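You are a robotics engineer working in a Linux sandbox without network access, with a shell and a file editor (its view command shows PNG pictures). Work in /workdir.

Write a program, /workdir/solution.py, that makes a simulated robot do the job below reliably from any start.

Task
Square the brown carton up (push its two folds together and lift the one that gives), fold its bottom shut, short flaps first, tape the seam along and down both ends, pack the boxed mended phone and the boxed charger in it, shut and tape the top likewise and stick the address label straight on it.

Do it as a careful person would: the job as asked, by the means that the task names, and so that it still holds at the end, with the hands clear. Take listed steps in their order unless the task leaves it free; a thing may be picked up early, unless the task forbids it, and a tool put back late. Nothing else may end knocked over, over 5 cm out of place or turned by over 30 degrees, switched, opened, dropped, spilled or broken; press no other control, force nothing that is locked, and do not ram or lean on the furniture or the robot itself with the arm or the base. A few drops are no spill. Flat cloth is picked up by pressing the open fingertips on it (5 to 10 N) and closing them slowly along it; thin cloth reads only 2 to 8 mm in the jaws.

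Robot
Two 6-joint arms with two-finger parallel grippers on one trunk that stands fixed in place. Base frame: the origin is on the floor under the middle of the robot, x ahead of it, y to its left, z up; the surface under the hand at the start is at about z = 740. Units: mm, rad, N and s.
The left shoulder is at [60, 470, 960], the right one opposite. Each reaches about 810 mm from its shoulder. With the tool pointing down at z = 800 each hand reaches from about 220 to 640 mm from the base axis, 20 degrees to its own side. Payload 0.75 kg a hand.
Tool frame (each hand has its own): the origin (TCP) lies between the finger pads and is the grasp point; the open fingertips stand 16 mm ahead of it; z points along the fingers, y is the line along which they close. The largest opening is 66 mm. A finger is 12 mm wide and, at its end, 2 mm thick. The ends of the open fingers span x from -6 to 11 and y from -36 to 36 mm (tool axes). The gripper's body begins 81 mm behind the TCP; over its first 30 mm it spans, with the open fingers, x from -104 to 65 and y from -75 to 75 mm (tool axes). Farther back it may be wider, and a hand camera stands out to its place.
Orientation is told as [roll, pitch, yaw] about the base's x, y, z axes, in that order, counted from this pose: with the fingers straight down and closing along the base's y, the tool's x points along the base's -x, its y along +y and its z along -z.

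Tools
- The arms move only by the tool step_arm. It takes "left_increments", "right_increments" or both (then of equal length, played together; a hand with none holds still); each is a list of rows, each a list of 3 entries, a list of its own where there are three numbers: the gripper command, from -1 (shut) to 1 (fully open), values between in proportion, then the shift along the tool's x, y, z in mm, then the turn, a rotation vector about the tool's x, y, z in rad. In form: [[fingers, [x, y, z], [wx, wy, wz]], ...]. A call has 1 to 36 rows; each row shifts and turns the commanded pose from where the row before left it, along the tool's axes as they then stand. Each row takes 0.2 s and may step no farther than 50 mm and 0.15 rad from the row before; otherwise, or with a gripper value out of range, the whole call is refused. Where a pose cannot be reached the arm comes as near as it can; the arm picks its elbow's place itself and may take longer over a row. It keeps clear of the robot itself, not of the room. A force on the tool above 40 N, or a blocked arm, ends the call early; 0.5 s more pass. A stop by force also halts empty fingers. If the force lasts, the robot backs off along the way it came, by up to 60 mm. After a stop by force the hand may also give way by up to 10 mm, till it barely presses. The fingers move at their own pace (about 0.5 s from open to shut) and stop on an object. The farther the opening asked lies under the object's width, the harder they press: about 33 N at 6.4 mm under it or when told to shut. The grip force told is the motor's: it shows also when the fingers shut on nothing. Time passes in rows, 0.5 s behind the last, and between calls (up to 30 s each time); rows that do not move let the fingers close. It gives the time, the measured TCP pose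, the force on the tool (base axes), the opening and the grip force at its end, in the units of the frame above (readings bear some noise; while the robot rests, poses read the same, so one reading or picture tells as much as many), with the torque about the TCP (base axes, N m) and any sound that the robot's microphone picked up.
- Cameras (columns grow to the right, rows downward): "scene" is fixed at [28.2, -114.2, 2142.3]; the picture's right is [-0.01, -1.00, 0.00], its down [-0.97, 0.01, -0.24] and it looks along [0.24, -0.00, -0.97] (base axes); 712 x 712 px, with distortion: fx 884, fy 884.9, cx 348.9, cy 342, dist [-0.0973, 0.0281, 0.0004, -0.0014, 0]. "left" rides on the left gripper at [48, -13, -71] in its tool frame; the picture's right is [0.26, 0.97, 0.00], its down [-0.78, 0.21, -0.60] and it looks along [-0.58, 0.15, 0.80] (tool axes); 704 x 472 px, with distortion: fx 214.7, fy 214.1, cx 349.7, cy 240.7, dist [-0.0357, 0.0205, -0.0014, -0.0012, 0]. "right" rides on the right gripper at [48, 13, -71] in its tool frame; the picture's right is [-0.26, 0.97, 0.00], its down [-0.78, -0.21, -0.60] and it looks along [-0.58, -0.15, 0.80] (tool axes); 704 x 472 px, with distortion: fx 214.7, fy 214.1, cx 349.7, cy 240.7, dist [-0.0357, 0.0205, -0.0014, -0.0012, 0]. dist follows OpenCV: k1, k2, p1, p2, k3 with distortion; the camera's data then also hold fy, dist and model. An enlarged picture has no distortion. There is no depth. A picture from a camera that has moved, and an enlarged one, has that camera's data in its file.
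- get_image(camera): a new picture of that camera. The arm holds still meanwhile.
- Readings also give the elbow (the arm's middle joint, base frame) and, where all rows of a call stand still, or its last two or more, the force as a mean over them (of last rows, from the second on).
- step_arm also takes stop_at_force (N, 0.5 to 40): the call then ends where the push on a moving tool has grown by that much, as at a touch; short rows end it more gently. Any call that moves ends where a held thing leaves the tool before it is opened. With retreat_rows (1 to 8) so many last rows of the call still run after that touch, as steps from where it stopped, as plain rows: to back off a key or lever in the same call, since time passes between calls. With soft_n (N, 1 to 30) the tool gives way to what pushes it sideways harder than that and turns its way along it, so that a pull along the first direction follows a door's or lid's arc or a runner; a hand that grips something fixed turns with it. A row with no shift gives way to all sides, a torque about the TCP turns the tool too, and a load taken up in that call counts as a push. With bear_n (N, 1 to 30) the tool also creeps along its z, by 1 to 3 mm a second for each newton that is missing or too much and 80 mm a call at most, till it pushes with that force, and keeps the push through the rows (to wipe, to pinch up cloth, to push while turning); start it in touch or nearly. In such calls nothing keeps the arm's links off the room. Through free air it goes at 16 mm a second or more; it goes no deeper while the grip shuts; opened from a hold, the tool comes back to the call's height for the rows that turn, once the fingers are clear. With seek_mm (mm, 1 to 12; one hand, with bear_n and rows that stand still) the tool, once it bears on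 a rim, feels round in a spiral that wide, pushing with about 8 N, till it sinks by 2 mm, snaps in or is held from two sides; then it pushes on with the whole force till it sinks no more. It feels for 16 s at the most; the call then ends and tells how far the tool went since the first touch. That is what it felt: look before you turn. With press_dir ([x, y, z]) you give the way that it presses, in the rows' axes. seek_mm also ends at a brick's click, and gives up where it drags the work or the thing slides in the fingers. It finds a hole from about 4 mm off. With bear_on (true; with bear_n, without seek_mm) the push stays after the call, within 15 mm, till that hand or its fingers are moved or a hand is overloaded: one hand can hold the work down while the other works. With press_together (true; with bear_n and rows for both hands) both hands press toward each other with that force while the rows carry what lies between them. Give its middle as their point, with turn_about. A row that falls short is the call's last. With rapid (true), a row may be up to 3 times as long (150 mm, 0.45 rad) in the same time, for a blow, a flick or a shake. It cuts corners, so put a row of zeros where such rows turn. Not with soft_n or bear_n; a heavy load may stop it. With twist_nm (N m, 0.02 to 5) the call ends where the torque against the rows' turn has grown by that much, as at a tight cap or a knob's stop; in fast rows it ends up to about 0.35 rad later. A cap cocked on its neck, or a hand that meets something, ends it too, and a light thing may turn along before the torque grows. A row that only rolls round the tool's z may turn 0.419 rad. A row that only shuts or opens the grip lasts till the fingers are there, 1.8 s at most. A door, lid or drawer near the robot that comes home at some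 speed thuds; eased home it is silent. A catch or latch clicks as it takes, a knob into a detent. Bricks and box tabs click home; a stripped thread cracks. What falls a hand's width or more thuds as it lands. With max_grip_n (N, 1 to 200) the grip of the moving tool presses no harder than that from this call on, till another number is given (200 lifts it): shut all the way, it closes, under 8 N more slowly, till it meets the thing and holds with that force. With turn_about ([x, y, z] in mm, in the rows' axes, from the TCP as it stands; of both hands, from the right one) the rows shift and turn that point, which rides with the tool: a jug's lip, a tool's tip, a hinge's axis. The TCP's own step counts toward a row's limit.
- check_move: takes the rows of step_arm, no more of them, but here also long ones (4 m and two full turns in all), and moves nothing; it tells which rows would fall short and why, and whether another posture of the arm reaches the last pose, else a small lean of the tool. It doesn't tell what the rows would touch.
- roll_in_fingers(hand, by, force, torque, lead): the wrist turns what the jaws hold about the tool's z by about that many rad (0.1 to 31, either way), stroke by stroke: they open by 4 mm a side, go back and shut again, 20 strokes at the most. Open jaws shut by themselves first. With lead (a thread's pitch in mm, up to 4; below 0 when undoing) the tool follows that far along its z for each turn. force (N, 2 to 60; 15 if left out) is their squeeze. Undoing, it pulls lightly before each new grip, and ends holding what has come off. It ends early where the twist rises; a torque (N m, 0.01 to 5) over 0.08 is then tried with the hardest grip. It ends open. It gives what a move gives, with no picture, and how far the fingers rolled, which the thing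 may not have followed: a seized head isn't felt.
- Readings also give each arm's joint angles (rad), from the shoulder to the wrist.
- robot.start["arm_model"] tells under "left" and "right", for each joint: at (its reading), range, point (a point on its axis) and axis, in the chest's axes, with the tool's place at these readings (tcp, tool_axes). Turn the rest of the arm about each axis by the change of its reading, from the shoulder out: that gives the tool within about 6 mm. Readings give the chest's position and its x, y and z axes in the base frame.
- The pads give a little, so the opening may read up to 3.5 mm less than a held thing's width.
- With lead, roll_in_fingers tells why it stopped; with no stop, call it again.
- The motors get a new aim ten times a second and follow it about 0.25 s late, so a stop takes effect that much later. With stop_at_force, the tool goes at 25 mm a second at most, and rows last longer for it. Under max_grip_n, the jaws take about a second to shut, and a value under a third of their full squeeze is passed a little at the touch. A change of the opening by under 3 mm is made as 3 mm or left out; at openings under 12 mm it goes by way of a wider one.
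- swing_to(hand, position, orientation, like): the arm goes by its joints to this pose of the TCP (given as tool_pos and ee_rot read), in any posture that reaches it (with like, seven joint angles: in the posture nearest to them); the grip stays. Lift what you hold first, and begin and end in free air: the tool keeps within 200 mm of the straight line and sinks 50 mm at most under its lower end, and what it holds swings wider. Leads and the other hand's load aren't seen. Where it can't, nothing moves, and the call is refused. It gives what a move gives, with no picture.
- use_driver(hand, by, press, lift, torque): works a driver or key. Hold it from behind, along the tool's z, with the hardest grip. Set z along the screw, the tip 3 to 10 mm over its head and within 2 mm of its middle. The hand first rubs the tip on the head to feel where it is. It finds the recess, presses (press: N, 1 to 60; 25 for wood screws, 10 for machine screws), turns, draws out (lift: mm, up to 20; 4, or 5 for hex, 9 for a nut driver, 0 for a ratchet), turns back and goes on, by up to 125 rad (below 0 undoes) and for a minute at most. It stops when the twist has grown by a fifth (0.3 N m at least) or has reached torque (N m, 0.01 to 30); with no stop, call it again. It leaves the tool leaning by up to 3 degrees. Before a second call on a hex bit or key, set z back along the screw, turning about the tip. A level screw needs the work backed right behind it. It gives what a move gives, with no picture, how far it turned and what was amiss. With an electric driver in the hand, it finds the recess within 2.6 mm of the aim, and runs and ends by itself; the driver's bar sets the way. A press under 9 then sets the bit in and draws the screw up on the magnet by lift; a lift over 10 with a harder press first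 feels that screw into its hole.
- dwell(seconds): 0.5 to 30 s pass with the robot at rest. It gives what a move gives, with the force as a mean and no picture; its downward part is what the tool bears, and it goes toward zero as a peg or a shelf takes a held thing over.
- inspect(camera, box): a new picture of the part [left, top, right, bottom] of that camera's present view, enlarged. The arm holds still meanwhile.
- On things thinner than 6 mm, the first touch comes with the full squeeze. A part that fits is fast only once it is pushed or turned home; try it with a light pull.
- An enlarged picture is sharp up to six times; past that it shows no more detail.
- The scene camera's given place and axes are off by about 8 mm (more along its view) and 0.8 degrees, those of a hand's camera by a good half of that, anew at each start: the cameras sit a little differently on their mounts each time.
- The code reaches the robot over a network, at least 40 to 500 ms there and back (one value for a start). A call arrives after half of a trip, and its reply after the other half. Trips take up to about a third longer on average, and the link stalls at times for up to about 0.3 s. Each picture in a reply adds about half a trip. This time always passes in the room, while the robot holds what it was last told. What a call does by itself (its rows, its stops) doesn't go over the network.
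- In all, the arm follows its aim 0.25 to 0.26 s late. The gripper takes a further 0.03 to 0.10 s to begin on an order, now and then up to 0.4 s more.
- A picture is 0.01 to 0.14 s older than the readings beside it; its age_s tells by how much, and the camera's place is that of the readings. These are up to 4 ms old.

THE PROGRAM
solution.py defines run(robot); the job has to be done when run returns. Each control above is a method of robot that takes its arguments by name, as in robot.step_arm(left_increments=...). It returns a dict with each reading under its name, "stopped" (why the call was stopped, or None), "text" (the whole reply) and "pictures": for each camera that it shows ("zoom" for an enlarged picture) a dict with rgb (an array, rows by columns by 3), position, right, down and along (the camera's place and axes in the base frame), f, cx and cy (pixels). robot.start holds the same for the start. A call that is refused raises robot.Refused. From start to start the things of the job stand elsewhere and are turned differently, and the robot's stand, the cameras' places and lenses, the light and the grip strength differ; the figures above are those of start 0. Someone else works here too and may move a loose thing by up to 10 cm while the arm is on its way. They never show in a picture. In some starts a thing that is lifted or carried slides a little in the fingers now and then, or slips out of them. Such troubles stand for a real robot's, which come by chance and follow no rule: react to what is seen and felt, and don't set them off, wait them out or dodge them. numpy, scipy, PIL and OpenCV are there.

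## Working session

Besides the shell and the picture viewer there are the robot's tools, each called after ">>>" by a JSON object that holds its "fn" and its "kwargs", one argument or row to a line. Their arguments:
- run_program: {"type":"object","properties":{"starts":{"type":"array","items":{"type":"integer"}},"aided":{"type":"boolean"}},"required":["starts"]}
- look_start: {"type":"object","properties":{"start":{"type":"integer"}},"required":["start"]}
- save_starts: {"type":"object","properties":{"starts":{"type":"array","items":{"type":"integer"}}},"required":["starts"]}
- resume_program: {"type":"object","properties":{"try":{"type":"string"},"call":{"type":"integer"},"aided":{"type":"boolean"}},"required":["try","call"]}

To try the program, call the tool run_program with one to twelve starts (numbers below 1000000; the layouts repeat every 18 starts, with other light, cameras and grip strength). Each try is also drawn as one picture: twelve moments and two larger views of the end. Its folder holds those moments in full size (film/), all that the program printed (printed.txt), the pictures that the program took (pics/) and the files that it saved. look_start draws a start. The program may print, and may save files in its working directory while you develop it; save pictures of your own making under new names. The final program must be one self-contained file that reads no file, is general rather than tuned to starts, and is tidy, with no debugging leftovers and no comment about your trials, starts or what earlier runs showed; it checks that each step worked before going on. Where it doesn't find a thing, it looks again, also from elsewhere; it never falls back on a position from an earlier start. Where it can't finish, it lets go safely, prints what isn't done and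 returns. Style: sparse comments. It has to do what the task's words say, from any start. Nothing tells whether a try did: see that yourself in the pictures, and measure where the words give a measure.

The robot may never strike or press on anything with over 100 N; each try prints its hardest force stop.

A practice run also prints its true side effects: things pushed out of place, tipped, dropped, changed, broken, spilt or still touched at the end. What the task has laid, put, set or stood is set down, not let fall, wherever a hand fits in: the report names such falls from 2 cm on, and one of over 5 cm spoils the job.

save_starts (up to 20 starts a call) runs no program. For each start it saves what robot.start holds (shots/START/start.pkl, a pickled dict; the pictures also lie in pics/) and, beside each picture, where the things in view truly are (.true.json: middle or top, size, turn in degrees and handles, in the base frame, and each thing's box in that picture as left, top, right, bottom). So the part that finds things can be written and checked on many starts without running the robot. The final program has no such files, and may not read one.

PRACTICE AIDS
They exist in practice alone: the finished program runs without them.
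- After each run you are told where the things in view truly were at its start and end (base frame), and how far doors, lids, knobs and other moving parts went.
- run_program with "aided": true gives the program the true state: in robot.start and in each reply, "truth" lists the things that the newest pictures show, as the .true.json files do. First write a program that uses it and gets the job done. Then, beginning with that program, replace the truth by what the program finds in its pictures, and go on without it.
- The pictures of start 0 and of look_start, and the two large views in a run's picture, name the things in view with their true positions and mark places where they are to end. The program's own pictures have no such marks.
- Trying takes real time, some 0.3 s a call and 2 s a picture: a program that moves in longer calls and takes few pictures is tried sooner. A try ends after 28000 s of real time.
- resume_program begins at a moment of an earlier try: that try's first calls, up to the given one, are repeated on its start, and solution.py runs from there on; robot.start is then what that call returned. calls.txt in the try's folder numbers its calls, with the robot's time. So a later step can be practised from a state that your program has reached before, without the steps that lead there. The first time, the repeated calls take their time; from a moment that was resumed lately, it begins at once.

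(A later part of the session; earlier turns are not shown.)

>>> {"fn": "run_program", "kwargs": {
  "starts": [20,21,22,23,25,27,28,29],
  "aided": true
}}

```text
start 20: the program ran to its end; ended at 186 s after 108 calls; force stops 1, the hardest at 51 N; side effects: boxed charger was let fall 3 cm into its place; picture: runs/095_start20/film.png
truly, at the start (base frame, mm): brown carton middle [418.0, 47.0, 742.0], turned -93.0 degrees; boxed mended phone middle [243.0, 255.0, 765.0], turned -87.0 degrees; brown carton inside top [373.0, 50.0, 818.0], turned -93.0 degrees; boxed charger middle [432.0, 240.0, 755.0], turned -80.0 degrees; address label middle [533.0, 263.0, 815.0], turned -84.0 degrees; brown carton back bottom flap middle [320.0, -97.0, 751.0], turned to 0.0 degrees (shut 90.0, open 0.0); brown carton back wall middle [409.0, -102.0, 751.0], turned to 178.0 degrees (shut 90.0, open 0.0); brown carton front bottom flap middle [329.0, 53.0, 742.0], turned to 0.0 degrees (shut 90.0, open 0.0); label feeder middle [559.0, 266.0, 777.0], turned -84.0 degrees; brown carton back top flap middle [498.0, -108.0, 751.0], turned to 0.0 degrees (shut 90.0, open 0.0); brown carton left bottom flap middle [335.0, 87.0, 748.0], turned to 0.0 degrees (shut 90.0, open 0.0); brown carton left wall middle [420.0, 82.0, 748.0], turned to 2.0 degrees (shut 90.0, open 0.0); grey caddy middle [391.0, 540.0, 764.0], turned -90.0 degrees; brown carton front top flap middle [507.0, 42.0, 742.0], turned to 0.0 degrees (shut 90.0, open 0.0); brown carton left top flap middle [505.0, 77.0, 748.0], turned to 0.0 degrees (shut 90.0, open 0.0); red tape gun middle [394.0, -371.0, 769.0], turned 10.0 degrees
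truly, at the end (base frame, mm): brown carton middle [418.0, 47.0, 742.0], turned -93.0 degrees; boxed mended phone middle [264.0, 326.0, 765.0], turned -58.0 degrees; brown carton inside top [373.0, 50.0, 818.0], turned -93.0 degrees; boxed charger middle [440.0, 240.0, 755.0], turned -81.0 degrees; address label middle [533.0, 263.0, 815.0], turned -84.0 degrees; orange press pad middle [315.0, -554.0, 767.0], turned -90.0 degrees; bare display middle [308.0, -658.0, 766.0], turned -90.0 degrees; cracked black glass middle [324.0, -658.0, 768.0], turned -90.0 degrees; press pad rest middle [315.0, -554.0, 752.0], turned -90.0 degrees; display rest middle [308.0, -704.0, 752.0], turned -90.0 degrees; bare display middle [308.0, -750.0, 766.0], turned -90.0 degrees; cracked gold glass middle [324.0, -750.0, 768.0], turned -90.0 degrees; grey caddy middle [391.0, 540.0, 764.0], turned -90.0 degrees; red dust blower middle [450.0, 705.0, 800.0], turned -90.0 degrees
truly, parts that move: brown carton back bottom flap turns from 90 (shut) to 0 (open) degrees: 0 at the start, 0 to 0 on the way, 0 at the end; brown carton back wall turns from 90 (shut) to 0 (open) degrees: 178 at the start, 178 to 178 on the way, 178 at the end; brown carton front bottom flap turns from 90 (shut) to 0 (open) degrees: 0 at the start, 0 to 0 on the way, 0 at the end; brown carton back top flap turns from 90 (shut) to 0 (open) degrees: 0 at the start, 0 to 0 on the way, 0 at the end; brown carton left bottom flap turns from 90 (shut) to 0 (open) degrees: 0 at the start, 0 to 0 on the way, 0 at the end; brown carton left wall turns from 90 (shut) to 0 (open) degrees: 2 at the start, 2 to 2 on the way, 2 at the end; brown carton front top flap turns from 90 (shut) to 0 (open) degrees: 0 at the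 start, 0 to 0 on the way, 0 at the end; brown carton left top flap turns from 90 (shut) to 0 (open) degrees: 0 at the start, 0 to 0 on the way, 0 at the end
  @72 step 1 Trying again: the charger may have been moved
  @83 step 1 Trying again: stopped in row 1 (left hand): the held thing left the tool; the commanded pose is now the measured one
  @96 step 1 Trying again: the charger may have been moved
  @104 step 1 Giving up: stopped in row 6 (left hand): the force on the tool passed its limit at 51 N (the readings are from after the stop); the commanded pose is now the measured one
NOT DONE from 1 make room
calls 108 cpu 38

start 21: the program ran to its end; ended at 1105 s after 474 calls; force stops 0; side effects: gp pad1 was pushed out of place; picture: runs/095_start21/film.png
truly, at the start (base frame, mm): brown carton middle [480.0, -30.0, 742.0], turned -90.0 degrees; boxed mended phone middle [381.0, 276.0, 765.0], turned -71.0 degrees; brown carton inside top [435.0, -30.0, 818.0], turned -90.0 degrees; boxed charger middle [496.0, 266.0, 755.0], turned 115.0 degrees; address label middle [615.0, 205.0, 815.0], turned -90.0 degrees; brown carton left bottom flap middle [395.0, 5.0, 748.0], turned to 0.0 degrees (shut 90.0, open 0.0); brown carton front bottom flap middle [391.0, -30.0, 742.0], turned to 0.0 degrees (shut 90.0, open 0.0); brown carton back bottom flap middle [391.0, -180.0, 751.0], turned to 0.0 degrees (shut 90.0, open 0.0); brown carton left wall middle [480.0, 5.0, 748.0], turned to 2.0 degrees (shut 90.0, open 0.0); brown carton back wall middle [480.0, -180.0, 751.0], turned to 178.0 degrees (shut 90.0, open 0.0); label feeder middle [641.0, 205.0, 777.0], turned -90.0 degrees; grey caddy middle [491.0, 490.0, 764.0], turned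 -90.0 degrees; brown carton left top flap middle [565.0, 5.0, 748.0], turned to 0.0 degrees (shut 90.0, open 0.0); brown carton front top flap middle [569.0, -30.0, 742.0], turned to 0.0 degrees (shut 90.0, open 0.0)
truly, at the end (base frame, mm): brown carton middle [391.0, -239.0, 866.0], turned -3.0 degrees; boxed mended phone middle [386.0, 314.0, 765.0], turned 30.0 degrees; brown carton inside top [396.0, -162.0, 911.0], turned -3.0 degrees; boxed charger middle [496.0, 266.0, 755.0], turned 115.0 degrees; address label middle [615.0, 205.0, 815.0], turned -90.0 degrees; orange press pad middle [415.0, -604.0, 767.0], turned -90.0 degrees; press pad rest middle [415.0, -604.0, 752.0], turned -90.0 degrees; bare display middle [408.0, -708.0, 766.0], turned -90.0 degrees; cracked black glass middle [424.0, -708.0, 768.0], turned -90.0 degrees
truly, parts that move: brown carton left bottom flap turns from 90 (shut) to 0 (open) degrees: 0 at the start, 0 to 154.9 on the way, 94.1 at the end; brown carton front bottom flap turns from 90 (shut) to 0 (open) degrees: 0 at the start, -0.4 to 90.5 on the way, 90.3 at the end; brown carton back bottom flap turns from 90 (shut) to 0 (open) degrees: 0 at the start, 0 to 90.4 on the way, 90.4 at the end; brown carton left wall turns from 90 (shut) to 0 (open) degrees: 2 at the start, 2 to 135 on the way, 87.7 at the end; brown carton back wall turns from 90 (shut) to 0 (open) degrees: 178 at the start, 45 to 178 on the way, 92.3 at the end; brown carton left top flap turns from 90 (shut) to 0 (open) degrees: 0 at the start, 0 to 0 on the way, -0 at the end; brown carton front top flap turns from 90 (shut) to 0 (open) degrees: 0 at the start, -0.5 to 2.6 on the way, 0.1 at the end; brown carton back top flap turns from 90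 (shut) to 0 (open) degrees: 0 at the start, 0 to 4.1 on the way, 1.7 at the end
  @302 step 7 Trying again: stopped in row 4 (right hand): the held thing left the tool; the commanded pose is now the measured one
  @357 step 8 Trying again: the gun was not found
  @383 step 8 Trying again: the gun may have been moved
  @441 step 8 Trying again: the gun was not found
  @471 step 8 Giving up: the gun was not found
NOT DONE from 8 put the tape gun back
calls 474 cpu 242

start 22: the program ran to its end; ended at 1294 s after 653 calls; force stops 0; side effects: none; picture: runs/095_start22/film.png
truly, at the start (base frame, mm): brown carton middle [503.0, -60.0, 742.0], turned -83.0 degrees; boxed mended phone middle [348.0, 245.0, 765.0], turned 93.0 degrees; brown carton inside top [459.0, -65.0, 818.0], turned -83.0 degrees; boxed charger middle [381.0, 102.0, 755.0], turned 89.0 degrees; address label middle [486.0, 167.0, 815.0], turned -81.0 degrees; label feeder middle [512.0, 171.0, 777.0], turned -81.0 degrees; brown carton left bottom flap middle [415.0, -35.0, 748.0], turned to 0.0 degrees (shut 90.0, open 0.0); brown carton front bottom flap middle [415.0, -71.0, 742.0], turned to 0.0 degrees (shut 90.0, open 0.0); brown carton back bottom flap middle [433.0, -219.0, 751.0], turned to 0.0 degrees (shut 90.0, open 0.0); brown carton left wall middle [499.0, -25.0, 748.0], turned to 2.0 degrees (shut 90.0, open 0.0); brown carton back wall middle [521.0, -209.0, 751.0], turned to 178.0 degrees (shut 90.0, open 0.0); brown carton left top flap middle [583.0, -15.0, 748.0], turned to 0.0 degrees (shut 90.0, open 0.0); brown carton front top flap middle [591.0, -49.0, 742.0], turned to 0.0 degrees (shut 90.0, open 0.0); grey caddy middle [441.0, 440.0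, 764.0], turned -90.0 degrees; brown carton back top flap middle [609.0, -198.0, 751.0], turned to 0.0 degrees (shut 90.0, open 0.0)
truly, at the end (base frame, mm): brown carton middle [400.0, -239.0, 792.0], turned 178.0 degrees; boxed mended phone middle [415.0, -161.0, 770.0], turned 88.0 degrees; boxed charger middle [358.0, -161.0, 762.0], turned -90.0 degrees; address label middle [396.0, -132.0, 845.0], turned -92.0 degrees; orange press pad middle [365.0, -654.0, 767.0], turned -90.0 degrees; press pad rest middle [365.0, -654.0, 752.0], turned -90.0 degrees; bare display middle [358.0, -758.0, 766.0], turned -90.0 degrees; cracked black glass middle [374.0, -758.0, 768.0], turned -90.0 degrees
truly, parts that move: brown carton left bottom flap turns from 90 (shut) to 0 (open) degrees: 0 at the start, 0 to 155.2 on the way, 89.7 at the end; brown carton front bottom flap turns from 90 (shut) to 0 (open) degrees: 0 at the start, -1.5 to 90.4 on the way, 90 at the end; brown carton back bottom flap turns from 90 (shut) to 0 (open) degrees: 0 at the start, 0 to 90.4 on the way, 90 at the end; brown carton left wall turns from 90 (shut) to 0 (open) degrees: 2 at the start, 2 to 132.9 on the way, 87.5 at the end; brown carton back wall turns from 90 (shut) to 0 (open) degrees: 178 at the start, 47.1 to 178 on the way, 92.5 at the end; brown carton left top flap turns from 90 (shut) to 0 (open) degrees: 0 at the start, 0 to 154.1 on the way, 93.4 at the end; brown carton front top flap turns from 90 (shut) to 0 (open) degrees: 0 at the start, -41.6 to 90.4 on the way, 90.2 at the end; brown carton back top flap turns from 90 (shut) to 0 (open) degrees: 0 at the start, -39.7 to 90.4 on the way, 90.4 at the end
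  @383 step 12 Trying again: the charger may have been moved
label [-4 30 2] skew -0.0 0
calls 653 cpu 81

start 23: the program ran to its end; ended at 1288 s after 691 calls; force stops 0; side effects: none; picture: runs/095_start23/film.png
truly, at the start (base frame, mm): brown carton middle [355.0, -84.0, 742.0], turned -102.0 degrees; boxed mended phone middle [306.0, 251.0, 765.0], turned 176.0 degrees; brown carton inside top [311.0, -75.0, 818.0], turned -102.0 degrees; boxed charger middle [292.0, 110.0, 755.0], turned -80.0 degrees; address label middle [512.0, 115.0, 815.0], turned -79.0 degrees; brown carton left bottom flap middle [279.0, -32.0, 748.0], turned to 0.0 degrees (shut 90.0, open 0.0); brown carton front bottom flap middle [268.0, -66.0, 742.0], turned to 0.0 degrees (shut 90.0, open 0.0); brown carton left wall middle [362.0, -50.0, 748.0], turned to 2.0 degrees (shut 90.0, open 0.0); label feeder middle [537.0, 120.0, 777.0], turned -79.0 degrees; brown carton back bottom flap middle [237.0, -212.0, 751.0], turned to 0.0 degrees (shut 90.0, open 0.0); brown carton back wall middle [324.0, -231.0, 751.0], turned to 178.0 degrees (shut 90.0, open 0.0); brown carton left top flap middle [445.0, -68.0, 748.0], turned to 0.0 degrees (shut 90.0, open 0.0); brown carton front top flap middle [442.0, -103.0, 742.0], turned to 0.0 degrees (shut 90.0, open 0.0); brown carton back top flap middle [411.0, -249.0, 751.0], turned to 0.0 degrees (shut 90.0, open 0.0); grey caddy middle [391.0, 440.0, 764.0], turned -90.0 degrees
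truly, at the end (base frame, mm): brown carton middle [400.0, -233.0, 792.0], turned 180.0 degrees; boxed mended phone middle [413.0, -156.0, 770.0], turned 90.0 degrees; boxed charger middle [355.0, -155.0, 762.0], turned -90.0 degrees; address label middle [395.0, -128.0, 846.0], turned -90.0 degrees; orange press pad middle [315.0, -654.0, 767.0], turned -90.0 degrees; press pad rest middle [315.0, -654.0, 752.0], turned -90.0 degrees; red dust blower middle [450.0, 605.0, 800.0], turned -90.0 degrees; bare display middle [308.0, -758.0, 766.0], turned -90.0 degrees; cracked black glass middle [324.0, -758.0, 768.0], turned -90.0 degrees; red tape gun middle [385.0, -471.0, 769.0], turned 11.0 degrees
truly, parts that move: brown carton left bottom flap turns from 90 (shut) to 0 (open) degrees: 0 at the start, 0 to 155 on the way, 89.7 at the end; brown carton front bottom flap turns from 90 (shut) to 0 (open) degrees: 0 at the start, -0.2 to 90.4 on the way, 90 at the end; brown carton left wall turns from 90 (shut) to 0 (open) degrees: 2 at the start, 2 to 135 on the way, 87.7 at the end; brown carton back bottom flap turns from 90 (shut) to 0 (open) degrees: 0 at the start, 0 to 90.4 on the way, 90 at the end; brown carton back wall turns from 90 (shut) to 0 (open) degrees: 178 at the start, 45 to 178 on the way, 92.3 at the end; brown carton left top flap turns from 90 (shut) to 0 (open) degrees: 0 at the start, 0 to 153.5 on the way, 92.7 at the end; brown carton front top flap turns from 90 (shut) to 0 (open) degrees: 0 at the start, -44.2 to 90.4 on the way, 90.2 at the end; brown carton back top flap turns from 90 (shut) to 0 (open) degrees: 0 at the start, -39.4 to 90.4 on the way, 90.3 at the end
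  @58 step 1 Trying again: the charger was not gripped
  @392 step 10 Trying again: a long flap did not stay open
label [-2 28 4] skew 0.0 0
calls 691 cpu 90

start 25: the program ran to its end; ended at 387 s after 179 calls; force stops 3, the hardest at 55 N; side effects: none; picture: runs/095_start25/film.png
truly, at the start (base frame, mm): brown carton middle [362.0, -165.0, 742.0], turned -84.0 degrees; boxed mended phone middle [337.0, 72.0, 765.0], turned 77.0 degrees; brown carton inside top [318.0, -170.0, 818.0], turned -84.0 degrees; boxed charger middle [447.0, 110.0, 755.0], turned 86.0 degrees; address label middle [548.0, 79.0, 815.0], turned -94.0 degrees; label feeder middle [574.0, 77.0, 777.0], turned -94.0 degrees; brown carton back wall middle [377.0, -314.0, 751.0], turned to 178.0 degrees (shut 90.0, open 0.0); brown carton left wall middle [358.0, -130.0, 748.0], turned to 2.0 degrees (shut 90.0, open 0.0); brown carton back bottom flap middle [289.0, -323.0, 751.0], turned to 0.0 degrees (shut 90.0, open 0.0); brown carton left top flap middle [443.0, -122.0, 748.0], turned to 0.0 degrees (shut 90.0, open 0.0); brown carton front bottom flap middle [274.0, -174.0, 742.0], turned to 0.0 degrees (shut 90.0, open 0.0); brown carton left bottom flap middle [274.0, -139.0, 748.0], turned to 0.0 degrees (shut 90.0, open 0.0); brown carton back top flap middle [465.0, -305.0, 751.0], turned to 0.0 degrees (shut 90.0, open 0.0); brown carton front top flap middle [450.0, -156.0, 742.0], turned to 0.0 degrees (shut 90.0, open 0.0); grey caddy middle [441.0, 390.0, 764.0], turned -90.0 degrees; red tape gun middle [444.0, -521.0, 769.0], turned 10.0 degrees
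truly, at the end (base frame, mm): boxed mended phone middle [332.0, 224.0, 765.0], turned 0.0 degrees; brown carton inside top [334.0, -132.0, 818.0], turned -89.0 degrees; boxed charger middle [542.0, 222.0, 755.0], turned -29.0 degrees; address label middle [548.0, 79.0, 815.0], turned -94.0 degrees; orange press pad middle [365.0, -704.0, 767.0], turned -90.0 degrees; press pad rest middle [365.0, -704.0, 752.0], turned -90.0 degrees; red dust blower middle [500.0, 555.0, 800.0], turned -90.0 degrees; red tape gun middle [444.0, -521.0, 769.0], turned 10.0 degrees
truly, parts that move: brown carton back wall turns from 90 (shut) to 0 (open) degrees: 178 at the start, 178 to 178 on the way, 178 at the end; brown carton left wall turns from 90 (shut) to 0 (open) degrees: 2 at the start, 2 to 2 on the way, 2 at the end; brown carton back bottom flap turns from 90 (shut) to 0 (open) degrees: 0 at the start, 0 to 0 on the way, 0 at the end; brown carton left top flap turns from 90 (shut) to 0 (open) degrees: 0 at the start, 0 to 0 on the way, 0 at the end; brown carton front bottom flap turns from 90 (shut) to 0 (open) degrees: 0 at the start, 0 to 0 on the way, 0 at the end; brown carton left bottom flap turns from 90 (shut) to 0 (open) degrees: 0 at the start, 0 to 0 on the way, 0 at the end; brown carton back top flap turns from 90 (shut) to 0 (open) degrees: 0 at the start, 0 to 0 on the way, 0 at the end; brown carton front top flap turns from 90 (shut) to 0 (open) degrees: 0 at the start, 0 to 0 on the way, 0 at the end
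  @133 step 2 Trying again: the carton is not square
  @141 step 2 Trying again: stopped in row 6 (right hand): the force on the tool passed its limit at 55 N (the readings are from after the stop); the commanded pose is now the measured one
  @156 step 2 Trying again: stopped in row 6 (right hand): the force on the tool passed its limit at 51 N (the readings are from after the stop); the commanded pose is now the measured one
  @171 step 2 Giving up: stopped in row 6 (right hand): the force on the tool passed its limit at 44 N (the readings are from after the stop); the commanded pose is now the measured one
NOT DONE from 2 square the carton up
calls 179 cpu 47

start 27: the program ran to its end; ended at 880 s after 484 calls; force stops 0; side effects: none; picture: runs/095_start27/film.png
truly, at the start (base frame, mm): brown carton middle [378.0, -125.0, 742.0], turned -92.0 degrees; boxed mended phone middle [313.0, 136.0, 765.0], turned 102.0 degrees; brown carton inside top [333.0, -123.0, 818.0], turned -92.0 degrees; boxed charger middle [458.0, 108.0, 755.0], turned -138.0 degrees; address label middle [608.0, 111.0, 815.0], turned -68.0 degrees; brown carton left bottom flap middle [294.0, -87.0, 748.0], turned to 0.0 degrees (shut 90.0, open 0.0); brown carton front bottom flap middle [289.0, -122.0, 742.0], turned to 0.0 degrees (shut 90.0, open 0.0); brown carton left wall middle [379.0, -90.0, 748.0], turned to 2.0 degrees (shut 90.0, open 0.0); brown carton back bottom flap middle [283.0, -271.0, 751.0], turned to 0.0 degrees (shut 90.0, open 0.0); brown carton back wall middle [372.0, -275.0, 751.0], turned to 178.0 degrees (shut 90.0, open 0.0); brown carton left top flap middle [464.0, -93.0, 748.0], turned to 0.0 degrees (shut 90.0, open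 0.0); brown carton front top flap middle [466.0, -128.0, 742.0], turned to 0.0 degrees (shut 90.0, open 0.0); brown carton back top flap middle [461.0, -278.0, 751.0], turned to 0.0 degrees (shut 90.0, open 0.0); label feeder middle [632.0, 121.0, 777.0], turned -68.0 degrees; red tape gun middle [444.0, -471.0, 769.0], turned 10.0 degrees
truly, at the end (base frame, mm): brown carton middle [419.0, 3.0, 792.0], turned -90.0 degrees; boxed mended phone middle [318.0, 241.0, 765.0], turned 120.0 degrees; brown carton inside top [342.0, 4.0, 748.0], turned -90.0 degrees; boxed charger middle [342.0, -40.0, 762.0], turned -180.0 degrees; address label middle [608.0, 111.0, 815.0], turned -68.0 degrees; orange press pad middle [365.0, -654.0, 767.0], turned -90.0 degrees; press pad rest middle [365.0, -654.0, 752.0], turned -90.0 degrees; bare display middle [358.0, -758.0, 766.0], turned -90.0 degrees; cracked black glass middle [374.0, -758.0, 768.0], turned -90.0 degrees; red dust blower middle [500.0, 605.0, 800.0], turned -90.0 degrees
truly, parts that move: brown carton left bottom flap turns from 90 (shut) to 0 (open) degrees: 0 at the start, 0 to 155.2 on the way, 91.3 at the end; brown carton front bottom flap turns from 90 (shut) to 0 (open) degrees: 0 at the start, -1.8 to 90.4 on the way, 90.3 at the end; brown carton left wall turns from 90 (shut) to 0 (open) degrees: 2 at the start, 2 to 134.9 on the way, 87.5 at the end; brown carton back bottom flap turns from 90 (shut) to 0 (open) degrees: 0 at the start, 0 to 90.4 on the way, 90.3 at the end; brown carton back wall turns from 90 (shut) to 0 (open) degrees: 178 at the start, 45.1 to 178 on the way, 92.5 at the end; brown carton left top flap turns from 90 (shut) to 0 (open) degrees: 0 at the start, 0 to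 0 on the way, -0 at the end; brown carton front top flap turns from 90 (shut) to 0 (open) degrees: 0 at the start, -42.3 to 3.2 on the way, -18.4 at the end; brown carton back top flap turns from 90 (shut) to 0 (open) degrees: 0 at the start, -39.1 to 4.5 on the way, -16.6 at the end
  @72 step 1 Trying again: the charger may have been moved
  @398 step 12 Trying again: the charger may have been moved
  @424 step 12 Trying again: the charger is not in its place in the carton
  @452 step 12 Trying again: the charger was not found
  @481 step 12 Giving up: the charger was not found
NOT DONE from 12 pack the charger
calls 484 cpu 76

start 28: the program ran to its end; ended at 1234 s after 534 calls; force stops 0; side effects: none; picture: runs/095_start28/film.png
truly, at the start (base frame, mm): brown carton middle [277.0, -137.0, 742.0], turned -93.0 degrees; boxed mended phone middle [286.0, 149.0, 765.0], turned 159.0 degrees; brown carton inside top [232.0, -135.0, 818.0], turned -93.0 degrees; boxed charger middle [272.0, 44.0, 755.0], turned -8.0 degrees; address label middle [485.0, 119.0, 815.0], turned -108.0 degrees; brown carton back top flap middle [359.0, -291.0, 751.0], turned to 0.0 degrees (shut 90.0, open 0.0); brown carton back wall middle [270.0, -287.0, 751.0], turned to 178.0 degrees (shut 90.0, open 0.0); brown carton front top flap middle [366.0, -141.0, 742.0], turned to 0.0 degrees (shut 90.0, open 0.0); brown carton left top flap middle [364.0, -106.0, 748.0], turned to 0.0 degrees (shut 90.0, open 0.0); label feeder middle [510.0, 111.0, 777.0], turned -108.0 degrees; leaflet middle [619.0, -195.0, 873.0], turned -89.0 degrees; brown carton left wall middle [279.0, -102.0, 748.0], turned to 2.0 degrees (shut 90.0, open 0.0); brown carton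 back bottom flap middle [181.0, -283.0, 751.0], turned to 0.0 degrees (shut 90.0, open 0.0); brown carton front bottom flap middle [188.0, -133.0, 742.0], turned to 0.0 degrees (shut 90.0, open 0.0); red tape gun middle [344.0, -521.0, 769.0], turned 10.0 degrees; brown carton left bottom flap middle [194.0, -98.0, 748.0], turned to 0.0 degrees (shut 90.0, open 0.0)
truly, at the end (base frame, mm): brown carton middle [371.0, -220.0, 866.0], turned 1.0 degrees; boxed mended phone middle [277.0, 214.0, 765.0], turned -150.0 degrees; brown carton inside top [370.0, -143.0, 911.0], turned 1.0 degrees; boxed charger middle [403.0, 182.0, 755.0], turned -29.0 degrees; address label middle [485.0, 119.0, 815.0], turned -108.0 degrees; red dust blower middle [400.0, 555.0, 800.0], turned -90.0 degrees; orange press pad middle [265.0, -704.0, 767.0], turned -90.0 degrees; press pad rest middle [265.0, -704.0, 752.0], turned -90.0 degrees; red tape gun middle [394.0, -458.0, 786.0], turned -16.0 degrees; blue spray bottle middle [480.0, 550.0, 799.0], turned -90.0 degrees; cracked black glass middle [274.0, -808.0, 768.0], turned -90.0 degrees; bare display middle [258.0, -808.0, 766.0], turned -90.0 degrees
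truly, parts that move: brown carton back top flap turns from 90 (shut) to 0 (open) degrees: 0 at the start, -0.9 to 3.6 on the way, 1.7 at the end; brown carton back wall turns from 90 (shut) to 0 (open) degrees: 178 at the start, 46.3 to 178 on the way, 92.5 at the end; brown carton front top flap turns from 90 (shut) to 0 (open) degrees: 0 at the start, -0.2 to 3.9 on the way, 0.9 at the end; brown carton left top flap turns from 90 (shut) to 0 (open) degrees: 0 at the start, 0 to 3.7 on the way, 1.2 at the end; brown carton left wall turns from 90 (shut) to 0 (open) degrees: 2 at the start, 2 to 133.7 on the way, 87.5 at the end; brown carton back bottom flap turns from 90 (shut) to 0 (open) degrees: 0 at the start, 0 to 90.4 on the way, 90.4 at the end; brown carton front bottom flap turns from 90 (shut) to 0 (open) degrees: 0 at the start, -0.6 to 90.4 on the way, 90.3 at the end; brown carton left bottom flap turns from 90 (shut) to 0 (open) degrees: 0 at the start, 0 to 154.9 on the way, 94.1 at the end
  @77 step 1 Trying again: the charger was not gripped
  @341 step 7 Trying again: stopped in row 1 (right hand): the held thing left the tool; the commanded pose is now the measured one
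  @393 step 8 Trying again: the tape gun could not be brought to its place
  @439 step 8 Trying again: the tape gun could not be brought to its place
  @485 step 8 Trying again: the tape gun could not be brought to its place
  @531 step 8 Giving up: the tape gun could not be brought to its place
NOT DONE from 8 put the tape gun back
calls 534 cpu 191

start 29: the program ran to its end; ended at 1391 s after 622 calls; force stops 0; side effects: none; picture: runs/095_start29/film.png
truly, at the start (base frame, mm): boxed mended phone middle [310.0, 161.0, 765.0], turned -51.0 degrees; brown carton inside top [419.0, -124.0, 818.0], turned -113.0 degrees; boxed charger middle [431.0, 193.0, 755.0], turned 106.0 degrees; address label middle [515.0, 105.0, 815.0], turned -90.0 degrees; brown carton back bottom flap middle [320.0, -245.0, 751.0], turned to 0.0 degrees (shut 90.0, open 0.0); brown carton front bottom flap middle [378.0, -107.0, 742.0], turned to 0.0 degrees (shut 90.0, open 0.0); brown carton back wall middle [402.0, -279.0, 751.0], turned to 178.0 degrees (shut 90.0, open 0.0); brown carton left bottom flap middle [395.0, -76.0, 748.0], turned to 0.0 degrees (shut 90.0, open 0.0); brown carton left wall middle [474.0, -108.0, 748.0], turned to 2.0 degrees (shut 90.0, open 0.0); brown carton back top flap middle [484.0, -313.0, 751.0], turned to 0.0 degrees (shut 90.0, open 0.0); brown carton front top flap middle [542.0, -175.0, 742.0], turned to 0.0 degrees (shut 90.0, open 0.0); brown carton left top flap middle [552.0, -141.0, 748.0], turned to 0.0 degrees (shut 90.0, open 0.0); label feeder middle [541.0, 105.0, 777.0], turned -90.0 degrees; grey caddy middle [391.0, 390.0, 764.0], turned -90.0 degrees; red tape gun middle [394.0, -521.0, 769.0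], turned 10.0 degrees; leaflet middle [769.0, -235.0, 873.0], turned -90.0 degrees
truly, at the end (base frame, mm): brown carton middle [392.0, -239.0, 792.0], turned 177.0 degrees; boxed mended phone middle [409.0, -163.0, 770.0], turned -92.0 degrees; boxed charger middle [352.0, -159.0, 762.0], turned -93.0 degrees; address label middle [393.0, -134.0, 845.0], turned -92.0 degrees; orange press pad middle [315.0, -704.0, 767.0], turned -90.0 degrees; red dust blower middle [450.0, 555.0, 800.0], turned -90.0 degrees; press pad rest middle [315.0, -704.0, 752.0], turned -90.0 degrees; red tape gun middle [393.0, -517.0, 769.0], turned 11.0 degrees
truly, parts that move: brown carton back bottom flap turns from 90 (shut) to 0 (open) degrees: 0 at the start, 0 to 90.4 on the way, 90 at the end; brown carton front bottom flap turns from 90 (shut) to 0 (open) degrees: 0 at the start, -0.4 to 90.4 on the way, 90 at the end; brown carton back wall turns from 90 (shut) to 0 (open) degrees: 178 at the start, 45 to 178 on the way, 92.2 at the end; brown carton left bottom flap turns from 90 (shut) to 0 (open) degrees: 0 at the start, 0 to 155.1 on the way, 89.7 at the end; brown carton left wall turns from 90 (shut) to 0 (open) degrees: 2 at the start, 2 to 135 on the way, 87.8 at the end; brown carton back top flap turns from 90 (shut) to 0 (open) degrees: 0 at the start, -39.6 to 90.3 on the way, 90.3 at the end; brown carton front top flap turns from 90 (shut) to 0 (open) degrees: 0 at the start, -42.6 to 90.4 on the way, 90.2 at the end; brown carton left top flap turns from 90 (shut) to 0 (open) degrees: 0 at the start, 0 to 153.1 on the way, 92.7 at the end
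label [-2 28 2] skew 1.0 0
calls 622 cpu 72
```

```bash
cd /workdir; grep -n "SEE survey" -A200 runs/095_start20/log.txt | cut -c1-230 | sed 's/^[0-9]*-//'
```

```text
12:48 SEE survey L(417,45,-94) th1.7 charger [432 238 755] sc0.72 err[-0 -2 0 -0] phone [243 254 765] sc0.82 err[0 -1 0 -0] [391 -371 769] 9 n1 t0 sc0.65 true[394 -371 769] 10 tilt0 [533 261 815] 6 sc0.82 err[0 -2 0 0] front 205.0
48 DONE L(417,45,-94) th1.7
48 ==== STEP 1 make room
49 SEE item phone [243 254 765] sc0.81 err[0 -1 0 -0] 0.0s
50 step 20 t92 l[246 247 860] e[-1 -0 1] F[0 0 2] Ty0.10 g66.0  
52 SEE confirm phone[58] 0.0s
53 step 6 t95 l[246 249 790] e[-1 1 0] F[1 0 3] Ty0.09 g66.0  
54 step 1 t97 l[245 249 788] e[-2 1 -1] F[-2 2 6] Ty-0.20 g47.8  
55 step 3 t98 l[246 248 819] e[-1 0 -0] F[-1 -0 -7] Ty-0.13 g46.8  
56 step 5 t100 l[271 308 873] e[-1 -0 -1] F[4 -3 -3] Ty0.11 g46.8  
57 step 2 t101 l[269 309 834] e[-2 1 -0] F[-1 -1 1] Ty0.08 g46.8  
59 SEE held_item [-11 -0 5] [1 -2 -0] sc0.71 0.3s
60 step 6 t104 l[266 318 791] e[-0 1 -1] F[1 1 5] Ty0.14 g46.3  
61 step 1 t106 l[266 319 791] e[-1 1 -1] F[-1 0 -0] Ty-0.11 g65.8  
62 step 3 t107 l[266 317 865] e[0 -0 3] F[-1 -1 -4] Ty-0.09 g65.8  
63 step 14 t111 l[223 566 1142] e[-1 -3 2] F[1 0 -2] Ty-0.09 g65.8  
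67 SEE item phone [265 325 765] sc0.72 err[1 -1 0 -1] 3.2s
68 SEE item charger [432 238 755] sc0.73 err[-0 -2 0 -0] 0.0s
69 step 20 t121 l[429 245 840] e[2 1 1] F[-4 3 1] Ty0.15 g65.8  
72 SEE confirm charger[0 54] 0.1s
72 FAILED the charger may have been moved confirm:1682<g:2494<pick:1851<clear_away:1897<step:2517
73 step 8 t124 l[428 244 919] e[-0 -0 0] F[-0 -0 -2] Ty-0.14 g65.8  
74 step 19 t129 l[225 567 1141] e[1 -2 1] F[3 0 3] Ty-0.11 g65.8  
76 SEE item phone [265 325 765] sc0.72 err[1 -1 0 -1] 0.0s
77 SEE item charger [432 238 755] sc0.71 err[0 -2 0 -0] 0.0s
78 step 19 t135 l[429 245 842] e[2 1 3] F[-4 3 1] Ty0.09 g65.8  
79 SEE confirm charger[] 0.0s
80 step 6 t138 l[426 244 769] e[-2 -0 -0] F[-1 -1 3] Ty-0.09 g65.6  
81 step 1 t139 l[427 245 768] e[-1 1 -1] F[1 -2 10] Ty0.39 g51.4  
82 step 3 t140 l[429 243 800] e[1 -1 0] F[0 0 -3] Ty-0.08 g51.5  
83 step 4 t142 l[427 241 810] e[-0 -3 11] F[2 -1 0] Ty0.06 g0.0  stopped in row 1 (left hand): the held thing left the tool; the commanded pose is now the measured one
83 FAILED stopped in row 1 (left hand): the held thing left the tool; the commanded pose is now the measured one check:332<play:360<play:2407<glide:404<travel:474<enter:485<set_down:1881<clear_away:1898<step:2517
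85 step 8 t145 l[427 240 890] e[0 -1 -0] F[-1 0 -3] Ty-0.12 g0.0  
86 step 19 t150 l[224 566 1140] e[-1 -3 -0] F[2 0 2] Ty-0.14 g0.0  
88 SEE item phone [265 325 765] sc0.71 err[1 -1 0 -1] 0.0s
91 SEE item charger [440 239 755] sc0.74 err[-0 -1 0 -0] 2.5s
92 step 1 t155 l[223 568 1139] e[-2 -1 -1] F[-1 -2 -0] Ty-0.01 g65.8  
93 step 19 t160 l[438 246 840] e[2 1 0] F[-4 3 2] Ty0.10 g65.8  
96 SEE confirm charger[0 59] 0.1s
96 FAILED the charger may have been moved confirm:1682<g:2494<pick:1851<clear_away:1897<step:2517
97 step 8 t163 l[436 244 920] e[0 -1 0] F[0 -0 -2] Ty-0.10 g65.8  
98 step 19 t168 l[224 567 1141] e[0 -1 0] F[2 1 3] Ty-0.11 g65.8  
100 SEE item phone [265 325 765] sc0.70 err[1 -1 0 -1] 0.0s
101 SEE item charger [440 239 755] sc0.74 err[-0 -1 0 -0] 0.0s
102 step 19 t174 l[437 244 840] e[1 -1 1] F[-3 4 1] Ty0.10 g65.8  
103 SEE confirm charger[] 0.0s
104 step 6 t177 l[435 242 805] e[0 -3 -35] F[-3 -1 6] Ty-0.44 g65.3  stopped in row 6 (left hand): the force on the tool passed its limit at 51 N (the readings are from after the stop); the commanded pose is now the measured on
104 FAILED stopped in row 6 (left hand): the force on the tool passed its limit at 51 N (the readings are from after the stop); the commanded pose is now the measured one check:332<play:360<play:2407<follow:386<go:389<pick:1852
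106 step 8 t180 l[435 241 884] e[-0 -1 -1] F[1 0 -3] Ty-0.12 g65.8  
107 step 19 t185 l[225 567 1142] e[1 -1 2] F[3 2 2] Ty-0.20 g65.8  
```

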